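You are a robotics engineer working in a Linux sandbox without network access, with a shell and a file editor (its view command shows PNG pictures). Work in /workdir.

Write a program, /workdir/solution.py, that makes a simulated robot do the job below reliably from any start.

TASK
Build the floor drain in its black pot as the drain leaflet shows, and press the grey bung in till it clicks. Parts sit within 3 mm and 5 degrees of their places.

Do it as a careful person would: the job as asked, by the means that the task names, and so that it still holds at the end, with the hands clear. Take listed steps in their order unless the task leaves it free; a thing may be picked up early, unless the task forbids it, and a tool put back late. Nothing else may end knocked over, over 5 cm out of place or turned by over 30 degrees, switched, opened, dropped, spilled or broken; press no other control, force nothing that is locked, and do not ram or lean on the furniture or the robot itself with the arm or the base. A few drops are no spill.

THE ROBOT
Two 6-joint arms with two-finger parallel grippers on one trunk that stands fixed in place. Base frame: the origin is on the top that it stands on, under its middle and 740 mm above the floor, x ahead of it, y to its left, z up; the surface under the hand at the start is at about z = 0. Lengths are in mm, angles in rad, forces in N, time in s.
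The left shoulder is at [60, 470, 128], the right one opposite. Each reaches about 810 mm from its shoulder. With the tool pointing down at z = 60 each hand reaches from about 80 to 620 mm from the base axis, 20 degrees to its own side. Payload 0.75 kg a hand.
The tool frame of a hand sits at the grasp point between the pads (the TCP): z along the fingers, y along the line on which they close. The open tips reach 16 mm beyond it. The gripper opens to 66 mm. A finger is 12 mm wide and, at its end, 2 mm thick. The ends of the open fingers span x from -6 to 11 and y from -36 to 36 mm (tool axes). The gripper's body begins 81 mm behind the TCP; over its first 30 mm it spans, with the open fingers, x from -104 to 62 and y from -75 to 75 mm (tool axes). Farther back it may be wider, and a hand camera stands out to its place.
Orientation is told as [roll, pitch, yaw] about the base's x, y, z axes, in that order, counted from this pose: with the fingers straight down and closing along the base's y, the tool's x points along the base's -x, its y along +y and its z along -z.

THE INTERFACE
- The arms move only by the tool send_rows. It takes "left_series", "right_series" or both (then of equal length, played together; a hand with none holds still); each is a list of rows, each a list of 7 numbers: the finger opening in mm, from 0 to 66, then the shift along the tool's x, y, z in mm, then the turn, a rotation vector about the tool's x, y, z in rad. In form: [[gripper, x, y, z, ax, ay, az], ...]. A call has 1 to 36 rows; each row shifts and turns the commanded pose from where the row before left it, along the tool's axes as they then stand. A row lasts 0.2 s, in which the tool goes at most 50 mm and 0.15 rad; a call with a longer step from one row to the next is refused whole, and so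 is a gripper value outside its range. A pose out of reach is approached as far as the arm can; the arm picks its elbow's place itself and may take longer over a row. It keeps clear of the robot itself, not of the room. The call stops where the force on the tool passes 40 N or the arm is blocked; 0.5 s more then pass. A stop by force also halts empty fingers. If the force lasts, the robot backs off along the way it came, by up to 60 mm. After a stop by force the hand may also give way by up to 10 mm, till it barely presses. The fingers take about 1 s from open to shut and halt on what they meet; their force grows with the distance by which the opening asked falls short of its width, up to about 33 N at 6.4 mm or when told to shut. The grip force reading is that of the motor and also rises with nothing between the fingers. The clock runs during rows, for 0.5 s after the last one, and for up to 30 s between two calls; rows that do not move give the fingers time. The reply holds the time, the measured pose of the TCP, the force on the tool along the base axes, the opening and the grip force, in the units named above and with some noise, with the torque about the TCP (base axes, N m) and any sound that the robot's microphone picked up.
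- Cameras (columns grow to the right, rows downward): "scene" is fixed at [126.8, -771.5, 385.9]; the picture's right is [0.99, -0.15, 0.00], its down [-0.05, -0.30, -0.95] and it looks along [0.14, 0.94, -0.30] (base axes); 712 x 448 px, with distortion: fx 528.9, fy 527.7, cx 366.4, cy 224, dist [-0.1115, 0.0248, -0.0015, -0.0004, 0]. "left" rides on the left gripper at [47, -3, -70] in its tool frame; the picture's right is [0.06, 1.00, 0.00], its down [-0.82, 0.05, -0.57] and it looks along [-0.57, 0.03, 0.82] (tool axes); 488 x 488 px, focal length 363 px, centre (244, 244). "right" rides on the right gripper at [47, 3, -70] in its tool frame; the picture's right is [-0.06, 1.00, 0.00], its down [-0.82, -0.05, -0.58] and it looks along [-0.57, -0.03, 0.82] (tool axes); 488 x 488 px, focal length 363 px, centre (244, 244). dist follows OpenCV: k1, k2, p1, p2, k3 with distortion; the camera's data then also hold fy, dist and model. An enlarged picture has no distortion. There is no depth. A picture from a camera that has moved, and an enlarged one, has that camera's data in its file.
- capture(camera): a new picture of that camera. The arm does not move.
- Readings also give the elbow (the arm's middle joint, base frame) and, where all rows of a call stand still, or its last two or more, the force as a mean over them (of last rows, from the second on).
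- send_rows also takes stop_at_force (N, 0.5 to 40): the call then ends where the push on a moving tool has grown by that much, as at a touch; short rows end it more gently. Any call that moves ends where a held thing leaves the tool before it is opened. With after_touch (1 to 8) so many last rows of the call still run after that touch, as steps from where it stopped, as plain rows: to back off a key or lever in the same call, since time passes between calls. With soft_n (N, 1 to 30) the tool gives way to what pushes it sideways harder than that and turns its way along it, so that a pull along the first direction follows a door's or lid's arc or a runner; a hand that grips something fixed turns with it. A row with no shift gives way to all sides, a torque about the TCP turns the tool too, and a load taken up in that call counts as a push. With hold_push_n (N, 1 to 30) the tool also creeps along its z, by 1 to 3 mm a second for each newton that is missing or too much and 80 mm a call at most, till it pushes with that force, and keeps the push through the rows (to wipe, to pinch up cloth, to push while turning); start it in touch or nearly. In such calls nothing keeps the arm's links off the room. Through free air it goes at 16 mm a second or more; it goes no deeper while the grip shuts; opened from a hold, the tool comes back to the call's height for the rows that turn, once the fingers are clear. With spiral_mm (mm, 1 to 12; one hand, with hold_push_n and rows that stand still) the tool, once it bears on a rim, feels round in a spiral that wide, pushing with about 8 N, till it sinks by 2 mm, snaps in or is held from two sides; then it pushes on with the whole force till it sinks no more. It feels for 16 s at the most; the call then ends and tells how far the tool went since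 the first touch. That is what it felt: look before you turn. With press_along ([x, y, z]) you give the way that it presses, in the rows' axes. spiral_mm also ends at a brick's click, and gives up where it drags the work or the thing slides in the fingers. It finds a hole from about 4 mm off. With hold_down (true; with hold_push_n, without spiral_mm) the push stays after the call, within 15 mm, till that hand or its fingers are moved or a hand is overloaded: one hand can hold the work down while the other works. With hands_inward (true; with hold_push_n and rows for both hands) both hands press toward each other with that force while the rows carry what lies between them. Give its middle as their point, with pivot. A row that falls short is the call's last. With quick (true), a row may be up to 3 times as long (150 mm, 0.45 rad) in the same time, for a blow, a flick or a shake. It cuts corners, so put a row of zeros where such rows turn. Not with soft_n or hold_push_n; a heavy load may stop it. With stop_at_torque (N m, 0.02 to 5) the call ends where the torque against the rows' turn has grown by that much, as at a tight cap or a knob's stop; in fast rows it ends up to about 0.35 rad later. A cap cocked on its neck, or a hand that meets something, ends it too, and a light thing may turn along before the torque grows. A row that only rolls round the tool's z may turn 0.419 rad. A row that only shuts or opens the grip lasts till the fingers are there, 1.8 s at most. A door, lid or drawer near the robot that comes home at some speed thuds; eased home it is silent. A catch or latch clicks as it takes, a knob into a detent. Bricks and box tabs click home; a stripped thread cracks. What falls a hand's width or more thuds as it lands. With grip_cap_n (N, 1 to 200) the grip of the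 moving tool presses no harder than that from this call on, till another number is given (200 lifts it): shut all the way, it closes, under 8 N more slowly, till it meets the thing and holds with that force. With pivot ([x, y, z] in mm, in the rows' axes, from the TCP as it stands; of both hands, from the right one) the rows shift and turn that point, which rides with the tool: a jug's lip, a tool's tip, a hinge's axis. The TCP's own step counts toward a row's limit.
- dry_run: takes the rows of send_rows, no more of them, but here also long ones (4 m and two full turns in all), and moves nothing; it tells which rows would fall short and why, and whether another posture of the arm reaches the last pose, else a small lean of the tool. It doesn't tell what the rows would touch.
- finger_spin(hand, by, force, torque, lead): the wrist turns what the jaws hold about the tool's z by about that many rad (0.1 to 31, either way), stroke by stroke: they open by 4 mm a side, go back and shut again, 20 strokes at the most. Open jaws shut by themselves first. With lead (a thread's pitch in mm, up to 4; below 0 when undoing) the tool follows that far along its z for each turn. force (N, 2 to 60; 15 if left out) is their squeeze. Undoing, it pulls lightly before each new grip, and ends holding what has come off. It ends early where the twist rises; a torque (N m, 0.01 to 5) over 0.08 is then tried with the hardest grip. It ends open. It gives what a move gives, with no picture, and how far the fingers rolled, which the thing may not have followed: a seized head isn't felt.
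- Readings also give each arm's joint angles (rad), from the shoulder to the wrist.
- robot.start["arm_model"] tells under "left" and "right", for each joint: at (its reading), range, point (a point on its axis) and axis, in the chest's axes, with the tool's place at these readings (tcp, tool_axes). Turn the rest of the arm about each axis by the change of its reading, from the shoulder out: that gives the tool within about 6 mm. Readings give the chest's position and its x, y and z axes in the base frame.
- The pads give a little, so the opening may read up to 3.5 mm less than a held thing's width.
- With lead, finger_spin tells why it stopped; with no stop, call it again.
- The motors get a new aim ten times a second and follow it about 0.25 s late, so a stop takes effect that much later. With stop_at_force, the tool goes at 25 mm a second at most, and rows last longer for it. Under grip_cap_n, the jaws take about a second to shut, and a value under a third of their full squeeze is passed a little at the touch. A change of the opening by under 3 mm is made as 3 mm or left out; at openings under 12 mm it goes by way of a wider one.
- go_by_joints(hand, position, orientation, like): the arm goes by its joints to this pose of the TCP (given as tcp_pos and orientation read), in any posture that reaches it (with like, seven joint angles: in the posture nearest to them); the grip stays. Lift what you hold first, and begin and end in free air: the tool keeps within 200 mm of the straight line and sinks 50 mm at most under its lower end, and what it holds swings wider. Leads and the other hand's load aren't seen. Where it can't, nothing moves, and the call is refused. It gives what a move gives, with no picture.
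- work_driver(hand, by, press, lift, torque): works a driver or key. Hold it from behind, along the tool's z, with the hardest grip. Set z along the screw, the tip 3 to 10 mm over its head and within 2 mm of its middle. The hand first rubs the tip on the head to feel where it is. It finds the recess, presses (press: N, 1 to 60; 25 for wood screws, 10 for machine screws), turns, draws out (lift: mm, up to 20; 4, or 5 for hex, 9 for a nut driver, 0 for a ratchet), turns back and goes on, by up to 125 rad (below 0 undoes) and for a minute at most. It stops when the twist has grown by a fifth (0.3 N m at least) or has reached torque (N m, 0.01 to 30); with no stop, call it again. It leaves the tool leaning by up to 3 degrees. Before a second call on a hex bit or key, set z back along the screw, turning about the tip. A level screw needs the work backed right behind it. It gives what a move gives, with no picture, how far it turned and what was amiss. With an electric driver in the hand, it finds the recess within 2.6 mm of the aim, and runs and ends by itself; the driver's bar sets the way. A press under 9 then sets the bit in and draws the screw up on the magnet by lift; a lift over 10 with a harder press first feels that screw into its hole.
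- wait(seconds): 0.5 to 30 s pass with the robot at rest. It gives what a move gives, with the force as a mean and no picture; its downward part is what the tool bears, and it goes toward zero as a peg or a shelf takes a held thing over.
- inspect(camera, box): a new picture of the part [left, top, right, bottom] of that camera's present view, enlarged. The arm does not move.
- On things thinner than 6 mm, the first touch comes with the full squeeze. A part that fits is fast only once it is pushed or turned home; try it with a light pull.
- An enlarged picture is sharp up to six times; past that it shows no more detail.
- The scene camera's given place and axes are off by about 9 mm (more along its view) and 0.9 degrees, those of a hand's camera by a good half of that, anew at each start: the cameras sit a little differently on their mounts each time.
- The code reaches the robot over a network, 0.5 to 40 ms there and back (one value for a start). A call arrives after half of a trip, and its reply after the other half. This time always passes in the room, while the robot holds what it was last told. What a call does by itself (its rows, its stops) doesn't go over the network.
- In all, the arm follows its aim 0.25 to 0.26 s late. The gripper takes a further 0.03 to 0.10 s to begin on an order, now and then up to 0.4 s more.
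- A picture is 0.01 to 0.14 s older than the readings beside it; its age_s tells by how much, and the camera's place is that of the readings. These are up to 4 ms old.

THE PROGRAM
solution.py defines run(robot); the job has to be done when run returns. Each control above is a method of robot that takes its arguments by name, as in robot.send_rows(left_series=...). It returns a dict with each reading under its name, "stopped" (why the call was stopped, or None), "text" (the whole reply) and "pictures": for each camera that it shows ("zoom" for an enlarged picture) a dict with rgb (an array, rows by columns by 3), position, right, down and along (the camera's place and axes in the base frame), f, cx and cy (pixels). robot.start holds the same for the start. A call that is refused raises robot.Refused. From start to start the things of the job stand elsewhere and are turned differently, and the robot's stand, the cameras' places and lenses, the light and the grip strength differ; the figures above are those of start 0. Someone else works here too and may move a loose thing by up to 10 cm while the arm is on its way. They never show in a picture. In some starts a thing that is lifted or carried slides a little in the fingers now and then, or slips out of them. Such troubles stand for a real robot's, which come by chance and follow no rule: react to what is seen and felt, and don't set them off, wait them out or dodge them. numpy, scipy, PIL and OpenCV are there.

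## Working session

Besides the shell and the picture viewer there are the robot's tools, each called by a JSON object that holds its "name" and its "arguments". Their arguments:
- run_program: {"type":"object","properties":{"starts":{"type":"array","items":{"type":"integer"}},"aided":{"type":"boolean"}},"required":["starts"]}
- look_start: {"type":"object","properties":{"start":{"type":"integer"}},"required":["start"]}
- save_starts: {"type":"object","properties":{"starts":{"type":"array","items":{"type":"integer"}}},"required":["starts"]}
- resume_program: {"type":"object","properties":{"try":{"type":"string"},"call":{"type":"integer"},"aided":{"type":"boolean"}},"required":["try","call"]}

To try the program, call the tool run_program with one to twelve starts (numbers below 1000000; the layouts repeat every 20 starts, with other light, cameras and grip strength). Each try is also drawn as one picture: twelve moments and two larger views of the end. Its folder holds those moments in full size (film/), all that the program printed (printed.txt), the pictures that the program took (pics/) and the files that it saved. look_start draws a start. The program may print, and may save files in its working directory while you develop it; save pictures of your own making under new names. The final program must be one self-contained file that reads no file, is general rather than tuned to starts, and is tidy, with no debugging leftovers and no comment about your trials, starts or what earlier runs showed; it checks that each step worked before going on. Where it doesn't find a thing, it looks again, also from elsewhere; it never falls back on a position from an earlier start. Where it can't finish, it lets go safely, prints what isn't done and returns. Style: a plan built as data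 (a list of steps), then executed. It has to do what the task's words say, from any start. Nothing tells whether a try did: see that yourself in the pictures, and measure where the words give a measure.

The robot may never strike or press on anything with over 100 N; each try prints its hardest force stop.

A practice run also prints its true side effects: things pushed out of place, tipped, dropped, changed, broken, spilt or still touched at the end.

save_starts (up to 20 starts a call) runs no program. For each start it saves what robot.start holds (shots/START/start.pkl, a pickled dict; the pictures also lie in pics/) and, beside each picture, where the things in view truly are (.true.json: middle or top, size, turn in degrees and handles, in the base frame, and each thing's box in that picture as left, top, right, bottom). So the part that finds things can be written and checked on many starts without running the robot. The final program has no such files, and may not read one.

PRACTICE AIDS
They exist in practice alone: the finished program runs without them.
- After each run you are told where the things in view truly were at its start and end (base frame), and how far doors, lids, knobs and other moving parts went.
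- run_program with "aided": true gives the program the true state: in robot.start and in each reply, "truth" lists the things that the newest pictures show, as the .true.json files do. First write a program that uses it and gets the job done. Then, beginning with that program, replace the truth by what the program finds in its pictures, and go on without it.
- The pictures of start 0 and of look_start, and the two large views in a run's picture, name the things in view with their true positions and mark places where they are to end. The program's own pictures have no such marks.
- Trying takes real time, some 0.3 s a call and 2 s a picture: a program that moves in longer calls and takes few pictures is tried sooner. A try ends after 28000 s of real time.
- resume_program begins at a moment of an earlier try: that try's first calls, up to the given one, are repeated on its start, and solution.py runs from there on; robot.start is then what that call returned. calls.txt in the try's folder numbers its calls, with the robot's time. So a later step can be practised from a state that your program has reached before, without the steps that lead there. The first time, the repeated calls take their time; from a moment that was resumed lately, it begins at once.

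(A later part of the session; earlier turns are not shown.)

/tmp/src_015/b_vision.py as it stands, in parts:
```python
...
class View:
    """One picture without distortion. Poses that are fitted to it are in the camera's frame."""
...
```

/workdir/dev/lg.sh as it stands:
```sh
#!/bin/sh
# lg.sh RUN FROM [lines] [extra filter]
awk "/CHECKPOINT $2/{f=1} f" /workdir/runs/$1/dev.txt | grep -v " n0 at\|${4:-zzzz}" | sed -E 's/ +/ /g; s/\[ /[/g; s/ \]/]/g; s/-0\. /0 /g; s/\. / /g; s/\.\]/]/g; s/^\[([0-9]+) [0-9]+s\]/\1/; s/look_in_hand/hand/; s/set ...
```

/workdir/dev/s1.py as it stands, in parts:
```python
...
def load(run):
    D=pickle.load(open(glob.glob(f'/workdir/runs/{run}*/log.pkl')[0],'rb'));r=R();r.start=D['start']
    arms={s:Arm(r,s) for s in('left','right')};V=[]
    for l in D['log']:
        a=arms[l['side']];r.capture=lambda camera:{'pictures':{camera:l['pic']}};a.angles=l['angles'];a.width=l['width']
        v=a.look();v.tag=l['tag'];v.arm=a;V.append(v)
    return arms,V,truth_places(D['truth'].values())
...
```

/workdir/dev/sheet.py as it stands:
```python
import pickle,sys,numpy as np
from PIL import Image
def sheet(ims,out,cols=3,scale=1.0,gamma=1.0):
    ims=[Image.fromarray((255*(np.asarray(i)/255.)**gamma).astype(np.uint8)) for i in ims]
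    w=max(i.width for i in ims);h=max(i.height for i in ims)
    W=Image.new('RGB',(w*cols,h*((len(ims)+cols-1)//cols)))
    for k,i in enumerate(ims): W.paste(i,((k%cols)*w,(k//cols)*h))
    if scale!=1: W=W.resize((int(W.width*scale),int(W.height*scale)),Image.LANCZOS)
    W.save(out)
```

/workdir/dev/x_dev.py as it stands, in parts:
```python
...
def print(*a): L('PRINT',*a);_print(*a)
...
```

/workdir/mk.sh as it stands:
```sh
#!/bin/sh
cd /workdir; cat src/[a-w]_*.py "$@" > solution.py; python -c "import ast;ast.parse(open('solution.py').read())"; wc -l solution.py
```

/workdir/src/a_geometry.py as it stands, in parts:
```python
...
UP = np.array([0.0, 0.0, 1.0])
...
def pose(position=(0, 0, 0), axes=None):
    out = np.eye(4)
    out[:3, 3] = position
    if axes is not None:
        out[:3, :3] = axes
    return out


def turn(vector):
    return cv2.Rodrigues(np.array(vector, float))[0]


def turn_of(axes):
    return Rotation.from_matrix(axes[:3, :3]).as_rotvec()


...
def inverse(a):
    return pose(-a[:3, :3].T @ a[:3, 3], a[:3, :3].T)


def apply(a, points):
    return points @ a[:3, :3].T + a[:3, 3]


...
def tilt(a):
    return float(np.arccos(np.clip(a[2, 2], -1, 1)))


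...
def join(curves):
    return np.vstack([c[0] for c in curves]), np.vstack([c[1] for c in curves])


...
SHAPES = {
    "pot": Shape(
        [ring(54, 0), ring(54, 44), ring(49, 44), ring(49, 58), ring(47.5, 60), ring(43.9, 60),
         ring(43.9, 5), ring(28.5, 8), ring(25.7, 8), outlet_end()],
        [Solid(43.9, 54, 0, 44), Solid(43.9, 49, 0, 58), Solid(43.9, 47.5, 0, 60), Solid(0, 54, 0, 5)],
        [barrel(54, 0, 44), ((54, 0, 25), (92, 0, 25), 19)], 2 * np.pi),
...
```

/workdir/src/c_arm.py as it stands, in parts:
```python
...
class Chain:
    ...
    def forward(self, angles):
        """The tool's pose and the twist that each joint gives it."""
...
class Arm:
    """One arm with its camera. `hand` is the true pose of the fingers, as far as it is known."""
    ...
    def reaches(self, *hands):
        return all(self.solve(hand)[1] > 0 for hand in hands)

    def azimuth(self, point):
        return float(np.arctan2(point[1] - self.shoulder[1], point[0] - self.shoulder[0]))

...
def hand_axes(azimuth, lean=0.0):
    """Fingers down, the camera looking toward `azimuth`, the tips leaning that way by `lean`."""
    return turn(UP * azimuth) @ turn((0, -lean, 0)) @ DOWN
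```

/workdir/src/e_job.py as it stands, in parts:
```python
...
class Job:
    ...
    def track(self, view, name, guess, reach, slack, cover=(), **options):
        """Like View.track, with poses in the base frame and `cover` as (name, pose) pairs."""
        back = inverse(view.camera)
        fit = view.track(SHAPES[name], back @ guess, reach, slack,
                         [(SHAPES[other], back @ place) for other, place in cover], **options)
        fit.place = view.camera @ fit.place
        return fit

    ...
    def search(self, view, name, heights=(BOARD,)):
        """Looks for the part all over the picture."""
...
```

View /workdir/v/a.jpg

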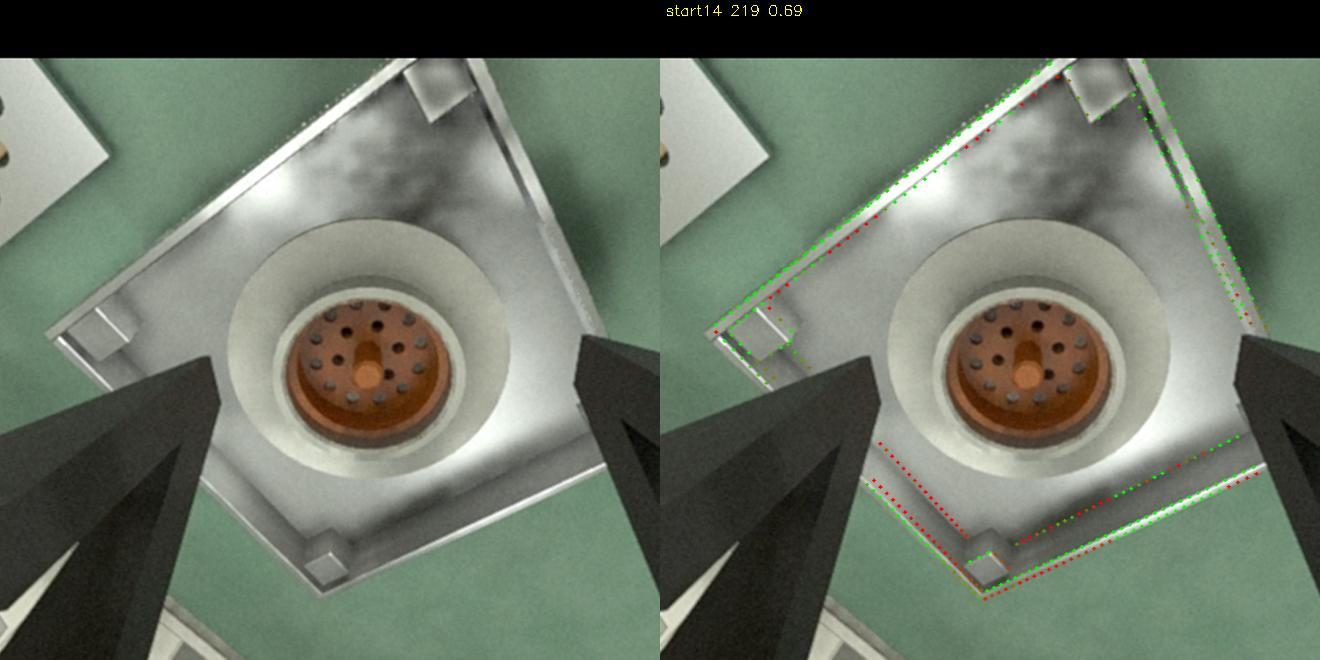

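```bash
cd /workdir/dev; cat > g5.py <<'E'
from util import *
R=[]
for d in sorted(glob.glob('../runs/01[67]*')):
    S=pickle.load(open(d+'/shots.pkl','rb'))
    for i,s in enumerate(S):
        if s['name']!='frame' or s['who']!='look_again' or S[i-1]['who']!='look_at_seat': continue
        o=S[i-1];v=View(s['pic']);v.free=np.unpackbits(s['free'])[:v.free.size].reshape(v.free.shape);b=inverse(s['camera']);row=[]
        tru=np.array(s['truth']['centre'])-o['truth']['centre']
        for sl in((1.5,0.01),(1.5,0.002),(1.5,0.0005)):
            f=v.track(SHAPES['frame'],b@s['guess'],4,sl,[(SHAPES[c],b@p) for c,p in s['cover']]);p=s['camera']@f.place
            e=apply(p,36*UP)-apply(o['place'],UP*SHAPES[o['name']].height/2)
            row.append((f.score,*(e-tru)[:2],e[2]-(91.6-(57.5 if o['name']=='tube' else 74.6)),57.3*tilt(p)))
        R.append(row)
a=np.array(R);print(len(a))
for k in range(3): print('mean',a[:,k].mean(0),'sd',a[:,k].std(0),'max',np.abs(a[:,k]).max(0))
E
timeout 570 python g5.py; cd ..; dev/lg.sh 017_start31 collar 40 "cand\|see pick\|fing\|move r\|move l" | cut -c1-150 | head -24; grep -m3 -A1 "STEP bung" runs/017_start19/dev.txt | cut -c1-150;  grep "confirm bung" runs/017_start19/dev.txt | cut -c1-200; dev/lg.sh 017_start17 bung 8 cand | cut -c1-150; grep "look_at_seat bung 0.3" runs/017*/dev.txt | cut -c1-220
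```

```text
32
mean [ 0.71 -0.22 -0.07  0.09  0.31] sd [0.06 0.43 0.55 0.53 0.27] max [0.82 1.18 0.97 2.03 1.29]
mean [ 0.67 -0.13 -0.13  0.07  0.1 ] sd [0.09 0.45 0.52 0.3  0.11] max [0.81 1.01 1.19 0.65 0.57]
mean [ 0.65 -0.15 -0.12  0.02  0.05] sd [0.09 0.46 0.51 0.46 0.13] max [0.78 1.04 1.22 1.83 0.58]
110 CHECKPOINT collar real 334
110 STEP collar left lean 0.00
119 settle 2 [0 0.1 -1.3 0 0.1 -0]
125 settle 5 [-0.1 0 1.2 0.1 0 0]
128 see hand collar 0.72 n63 at [206.2 190.9 54.3] tilt 0.7 yaw 29.9 moved [0.4 -0.3 0.9 -0.4 0.2 0] T[209, 193, 63] f54.0 y159.0 t1
132 see hand collar 0.50 n64 at [305.8 -0.3 84.9] tilt 0.4 yaw 29.8 moved [0 0 0.6 0 0 0] T[308, 2, 93] f85.0 y159.0 t0
132 see hand collar 0.56 n78 at [305.9 -2.9 86.9] tilt 7.5 yaw 29.9 moved [0 -2.6 2.6 -4.6 5.6 0] T[308, 2, 93] f85.0 y159.0 t0
132 see look_again pot 0.43 n195 at [307.1 -1.2 11.3] tilt 0.2 yaw 0.0 moved [-0.5 0 1.4 0.1 0.2 0] T[329, 0, 40] f10.0 y-90.0 t0
136 settle 3 [-0.4 -0.1 -0.6 -0.1 0.1 -0.1]
137 sink 8.6 w 3.0 moved [-0.3 -0.5 -5.2 0.2 0.6 -0.2] F [-5.5, 7.0, 1.2]
138 see hand collar 0.46 n64 at [307.4 -1.1 69.2] tilt 0.6 yaw 29.9 moved [-0.1 0.1 0.4 0 0 -0] T[310, 0, 77] f68.0 y160.0 t1
138 see hand collar 0.54 n66 at [306.9 -3.5 72.2] tilt 8.3 yaw 30.3 moved [-0.6 -2.3 3.4 -8.5 0.5 0.1] T[310, 0, 77] f68.0 y160.0 t1
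138 proud 15.7 entry 16.0 [-0.2 0 15.2 0.4 0.4 -0]
139 rub 1.5 w 3.0 moved [0.5 -0.8 -0.1 0.2 -0.1 -0.1] F [-6.3, 9.8, 2.2]
140 see hand collar 0.44 n64 at [307.9 -1.7 68.8] tilt 0.7 yaw 29.7 moved [0.1 -0.1 -0.3 0 0 -0] T[310, 0, 76] f67.0 y159.0 t1
140 see hand collar 0.51 n67 at [307.3 -3.9 72.7] tilt 8.1 yaw 30.1 moved [-0.5 -2.3 3.7 -8.5 0.9 0.1] T[310, 0, 76] f67.0 y159.0 t1
140 proud 15.2 entry 16.0 [0.4 -0.7 14.6 0.6 0.3 -0.2]
141 rub 2.0 w 3.0 moved [-0.4 0.1 -0.1 0.1 0.1 -0.1] F [1.2, -1.4, 9.6]
142 see hand collar 0.48 n63 at [307.3 -1.1 69.1] tilt 0.9 yaw 29.7 moved [-0.1 0.1 0.4 0.1 0 -0] T[310, 0, 76] f67.0 y159.0 t1
142 see hand collar 0.53 n66 at [307.1 -3.7 71.3] tilt 8.1 yaw 30.0 moved [-0.3 -2.6 2.6 -8.7 -0.4 0.1] T[310, 0, 76] f67.0 y159.0 t1
142 proud 15.7 entry 16.0 [-0.2 -0.3 14.9 0.8 0.4 -0.3]
143 rub 2.5 w 2.9 moved [1.5 0.4 -1.4 0 -0.2 0.4] F [-1.5, 2.8, 1.5]
144 see hand collar 0.49 n63 at [308.9 -1.3 67.8] tilt 0.8 yaw 30.1 moved [-0.1 0.1 0.4 0 0 0] T[311, 0, 75] f66.0 y160.0 t1
144 see hand collar 0.56 n63 at [307.2 -3.4 74.6] tilt 10.1 yaw 30.5 moved [-1.8 -2.1 7.2 -10.5 2.3 0] T[311, 0, 75] f66.0 y160.0 t1
[238 424s] STEP bung left lean 0.00
[238 424s] PRINT The bung: the camera can't get to it.
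[238 424s] STEP bung left lean 0.00
[238 424s] PRINT The bung: the camera can't get to it.
[238 424s] STEP bung left lean 0.00
[238 424s] PRINT The bung: the camera can't get to it.
[57 141s]   see confirm bung 0.53 n291 at [546.6 155.2  18. ] tilt 4.3 yaw 0.1 moved [-7.9  7.3  5.5 -0.3 -1.1  0. ] T[230, -327, 25] f10.0 y-66.0 t0
328 CHECKPOINT bung real 998
328 STEP bung right lean 0.00
331 see pick bung 0.36 n290 at [504.4 -110.8 45.5] tilt 8.0 yaw 0.4 moved [-15.6 4.9 28.3 2.3 2.8 0.4] T[271, -198, 25] f10.0 y83.0 t0
331 PRINT The bung: it is no longer where it was seen.
339 see look_at_seat bung 0.38 n277 at [257.7 47.2 94] tilt 16.7 yaw 8.3 moved [-2.4 -4.1 -4.9 13.3 10.2 8.7] T[271, -198, 25] f10.0 y83.0 t0
344 see confirm bung 0.70 n301 at [273.7 -196.5 9.7] tilt 0.4 yaw -0.0 moved [-0.1 -1.4 -0.1 -0.4 -0.1 -0] T[271, -198, 25] f10.0 y83.0 t0
344 STEP bung right lean 0.00
347 see pick bung 0.67 n289 at [273.5 -195.1 8.5] tilt 0.9 yaw -0.0 moved [-0.1 1.5 -1.2 -0.8 0.1 -0] T[271, -198, 25] f10.0 y83.0 t0
runs/017_start17/dev.txt:[339 601s]   see look_at_seat bung 0.38 n277 at [257.7  47.2  94. ] tilt 16.7 yaw 8.3 moved [-2.4 -4.1 -4.9 13.3 10.2  8.7] T[271, -198, 25] f10.0 y83.0 t0
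```

```bash
cd /workdir; cat > dev/x_dry.py <<'E'

import pickle,time
def run(robot):
    arm=Arm(robot,'left');rng=np.random.default_rng(0);out=[];t0=time.time()
    def rows(poses):
        poses=[arm.chain.forward(arm.aim)[0]]+poses
        return [[66.,*s[:3,3].tolist(),*turn_of(s).tolist()] for s in [inverse(a)@b for a,b in zip(poses,poses[1:])]]
    while len(out)<260:
        phi=rng.uniform(-0.5,1.5);z=rng.choice([30,60,130,200]);d=np.array([np.cos(phi),np.sin(phi),0])
        az=arm.azimuth(d*130)+rng.uniform(-1.6,1.6);ax=hand_axes(az)
        if rng.random()<.6: ax=turn(np.r_[rng.uniform(-.35,.35,2),0])@ax
        ps=[pose(d*r+UP*z,ax) for r in np.arange(260,50,-6.)]
        if not arm.reaches(ps[0],ps[20]): continue
        r=robot.dry_run(left_series=rows(ps))
        if len(out)<4: print({k:v for k,v in r.items() if k!='pictures'})
        out.append((ps,r['text']))
    print(time.time()-t0)
    pickle.dump((out,{k:v for k,v in robot.start.items() if k!='truth'}),open('dry.pkl','wb'))
E
./mk.sh dev/x_dry.py
```

```text
1238 solution.py
```

{"name": "run_program", "arguments": {"starts": [30], "aided": true}}

```text
start 30: the program ran to its end; ended at 8 s after 260 calls; force stops 0; side effects: none; picture: runs/018_start30/film.png
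truly, at the start (base frame, mm): trap cup middle [118.0, 78.0, 29.0], turned -32.0 degrees; rubber collar middle [227.0, 394.0, 16.0], turned -78.0 degrees; square frame middle [288.0, 215.0, 28.0], turned 116.0 degrees; dip tube middle [205.0, -85.0, 40.0], turned -90.0 degrees; hair basket middle [195.0, -210.0, 19.0], turned -90.0 degrees; steel grate middle [365.0, -95.0, 26.0], turned -90.0 degrees; hose bung middle [411.0, -224.0, 25.0], turned 25.0 degrees; drain pot middle [279.0, 50.0, 40.0], turned -90.0 degrees; drain board middle [290.0, 50.0, 13.0], turned -90.0 degrees; drain leaflet middle [566.0, 53.0, 133.0], turned -90.0 degrees; microfibre cloth middle [359.0, -433.0, 20.0], its own corners [[332.0, -333.0, 3.0], [339.0, -473.0, 2.0], [327.0, -526.0, 27.0], [450.0, -321.0, 2.0]], 31% lying open
truly, at the end (base frame, mm): trap cup middle [118.0, 78.0, 29.0], turned -32.0 degrees; rubber collar middle [227.0, 394.0, 16.0], turned -78.0 degrees; square frame middle [288.0, 215.0, 28.0], turned 116.0 degrees; dip tube middle [205.0, -85.0, 40.0], turned -90.0 degrees; hair basket middle [195.0, -210.0, 19.0], turned -90.0 degrees; steel grate middle [365.0, -95.0, 26.0], turned -90.0 degrees; hose bung middle [411.0, -224.0, 25.0], turned 25.0 degrees; drain pot middle [279.0, 50.0, 40.0], turned -90.0 degrees; drain board middle [290.0, 50.0, 13.0], turned -90.0 degrees; drain leaflet middle [566.0, 53.0, 133.0], turned -90.0 degrees; microfibre cloth middle [359.0, -433.0, 20.0], its own corners [[332.0, -333.0, 3.0], [339.0, -473.0, 2.0], [327.0, -526.0, 27.0], [450.0, -321.0, 2.0]], 31% lying open
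.0], 'size': [420.0, 193.0, 265.0], 'yaw': -90.0, 'tilt': 0, 'foot_top_z': [0.0, 265.0]}, {'name': 'microfibre cloth', 'centre': [359.0, -433.0, 20.0], 'corners': [[272.0, -402.0, 11.0], [356.0, -531.0, 31.0], [457.0, -393.0, 31.0], [418.0, -310.0, 17.0]], 'top_z': 56.0, 'own_corners': [[332.0, -333.0, 3.0], [339.0, -473.0, 2.0], [327.0, -526.0, 27.0], [450.0, -321.0, 2.0]], 'lies_open': 0.31}]}
{'stopped': None, 'text': "left hand would fall short: row 32, 33, 34, 35 (row 32: the arm would meet the robot's body; short by 8.0 mm and 0.0 rad; no clear posture reaches the last pose from here)", 'left hand would fall short': "row 32, 33, 34, 35 (row 32: the arm would meet the robot's body; short by 8.0 mm and 0.0 rad; no clear posture reaches the last pose from here)", 'truth': [{'name': 'trap cup', 'centre': [118.0, 78.0, 29.0], 'size': [48.0, 48.0, 45.0], 'yaw': -32.0, 'tilt': 23, 'foot_top_z': [-4.0, 63.0]}, {'name': 'rubber collar', 'centre': [227.0, 394.0, 16.0], 'size': [107.0, 107.0, 16.0], 'yaw': -78.0, 'tilt': 9, 'foot_top_z': [-1.0, 33.0]}, {'name': 'square frame', 'centre': [288.0, 215.0, 28.0], 'size': [124.0, 124.0, 36.0], 'yaw': 116.0, 'tilt': 0, 'foot_top_z': [10.0, 46.0]}, {'name': 'dip tube', 'centre': [205.0, -85.0, 40.0], 'size': [84.0, 84.0, 59.0], 'yaw': -90.0, 'tilt': 0, 'foot_top_z': [10.0, 69.0]}, {'name': 'hair basket', 'centre': [195.0, -210.0, 19.0], 'size': [47.0, 47.0, 18.0], 'yaw': -90.0, 'tilt': 0, 'foot_top_z': [10.0, 28.0]}, {'name': 'steel grate', 'centre': [365.0, -95.0, 26.0], 'size': [117.0, 117.0, 16.0], 'yaw': -90.0, 'tilt': 0, 'foot_top_z': [18.0, 34.0]}, {'name': 'hose bung', 'centre': [411.0, -224.0, 25.0], 'size': [48.0, 48.0, 30.0], 'yaw': 25.0, 'tilt': 0, 'foot_top_z': [10.0, 40.0]}, {'name': 'drain pot', 'centre': [279.0, 50.0,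 40.0], 'size': [108.0, 146.0, 60.0], 'yaw': -90.0, 'tilt': 0, 'foot_top_z': [10.0, 70.0]}, {'name': 'drain board', 'centre': [290.0, 50.0, 13.0], 'size': [660.0, 320.0, 26.0], 'yaw': -90.0, 'tilt': 0, 'foot_top_z': [0.0, 26.0]}, {'name': 'drain leaflet', 'centre': [566.0, 53.0, 133.0], 'size': [420.0, 193.0, 265.0], 'yaw': -90.0, 'tilt': 0, 'foot_top_z': [0.0, 265.0]}, {'name': 'microfibre cloth', 'centre': [359.0, -433.0, 20.0], 'corners': [[272.0, -402.0, 11.0], [356.0, -531.0, 31.0], [457.0, -393.0, 31.0], [418.0, -310.0, 17.0]], 'top_z': 56.0, 'own_corners': [[332.0, -333.0, 3.0], [339.0, -473.0, 2.0], [327.0, -526.0, 27.0], [450.0, -321.0, 2.0]], 'lies_open': 0.31}]}
48.76329588890076
```

```bash
cd /workdir/dev; cat > g6.py <<'E'
from util import *
import re,collections
out,start=pickle.load(open('../runs/018_start30/dry.pkl','rb'))
C=collections.Counter();R=[]
for ps,t in out:
    m=re.search(r'\(row (\d+): ([^;]*);',t);C[m[2] if m else t[:90]]+=1
    if m and 'body' in m[2] and int(m[1])>1: R.append(ps[int(m[1])-1])
print(C)
R=np.array(R);r=np.linalg.norm(R[:,:2,3],axis=1);up=R[:,2,2]<-.9999
for z in(30,60,130,200):
    k=up&(R[:,2,3]==z)
    if k.any():
        phi=np.arctan2(R[k,1,3],R[k,0,3]);loc=np.einsum('nji,nj->ni',R[k,:3,:3],-R[k,:3,3]*[1,1,0]);o=np.argsort(np.arctan2(loc[:,1],loc[:,0]))
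        print(z,' '.join('(%d,%d|%d)'%(*loc[i,:2],57.3*phi[i]) for i in o))
pickle.dump(R,open('/tmp/R.pkl','wb'))
E
python g6.py; cd ..; grep -v cand runs/017_start30/dev.txt | sed -E 's/ +/ /g' | grep -A5 -m1 "STEP cup" | cut -c1-200
```

```text
Counter({"the arm would meet the robot's body": 167, 'every row is in reach': 91, 'joint 6 at its end (1 is at the shoulder)': 2})
30 (-109,-2|20) (-121,-9|73) (-92,-31|0) (-62,-26|72) (-62,-39|41) (-43,-81|37) (-40,-89|36) (-12,-91|-17) (5,-91|23) (21,-95|53) (59,-53|20) (57,-46|-19) (66,-16|-3) (61,-8|-20) (-73,44|36) (-99,47|65) (-93,44|43) (-116,36|73) (-113,23|60)
60 (-55,-27|83) (-51,-33|57) (-49,-37|26) (-55,-57|82) (-42,-67|28) (-36,-71|31) (-33,-72|58) (-35,-78|37) (-35,-78|78) (-32,-73|-15) (-16,-78|4) (-3,-79|45) (-3,-79|0) (7,-79|15) (13,-78|19) (25,-75|7) (39,-69|49) (41,-37|-16) (53,-16|-7) (55,-10|-12) (55,-8|-10) (-66,43|39) (-95,55|76) (-92,47|57) (-115,11|62)
130 (-79,-4|37) (-79,-8|1) (-73,-10|21) (-60,-13|27) (-59,-16|15) (-45,-32|58) (-17,-59|52) (-12,-54|37) (-7,-73|82) (-2,-67|65) (0,-67|75) (13,-60|61) (-24,50|78) (-55,65|75) (-81,41|51) (-77,38|38) (-80,29|47) (-79,5|25)
200 (-54,-11|0) (-54,-13|-6) (-49,-25|82) (-53,59|69) (-52,52|65) (-58,54|68) (-61,40|58) (-77,20|83)
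[57 138s] STEP cup left lean 0.00
[59 146s] see pick cup 0.92 n233 at [134.4 77.8 8.1] tilt 22.6 yaw 0.2 moved [-0.2 0.1 -0.1 0.1 0. 0. ] T[118, 78, 29] f-4.0 y-32.0 t23
[60 149s] text left hand out of reach, approached as far as the arm can: row 8 (row 8: the arm would meet the robot's body; short by 6.0 mm and 0.035 rad) {'left hand out of reach, approached as far a
[60 149s] move left [100.2 76.3 100.2] [11.4 4.7 11.7 0.6 4.2 1.5] F [4.2, 4.4, 6.6]
[61 150s] text left hand out of reach, approached as far as the arm can: row 2 (row 2: the arm would meet the robot's body; short by 10.0 mm and 0.017 rad) {'left hand out of reach, approached as far 
[61 150s] move left [100.2 76.3 83.8] [11.5 4.6 25.5 0.5 4.6 1.5] F [4.6, 3.9, 8.3]
```

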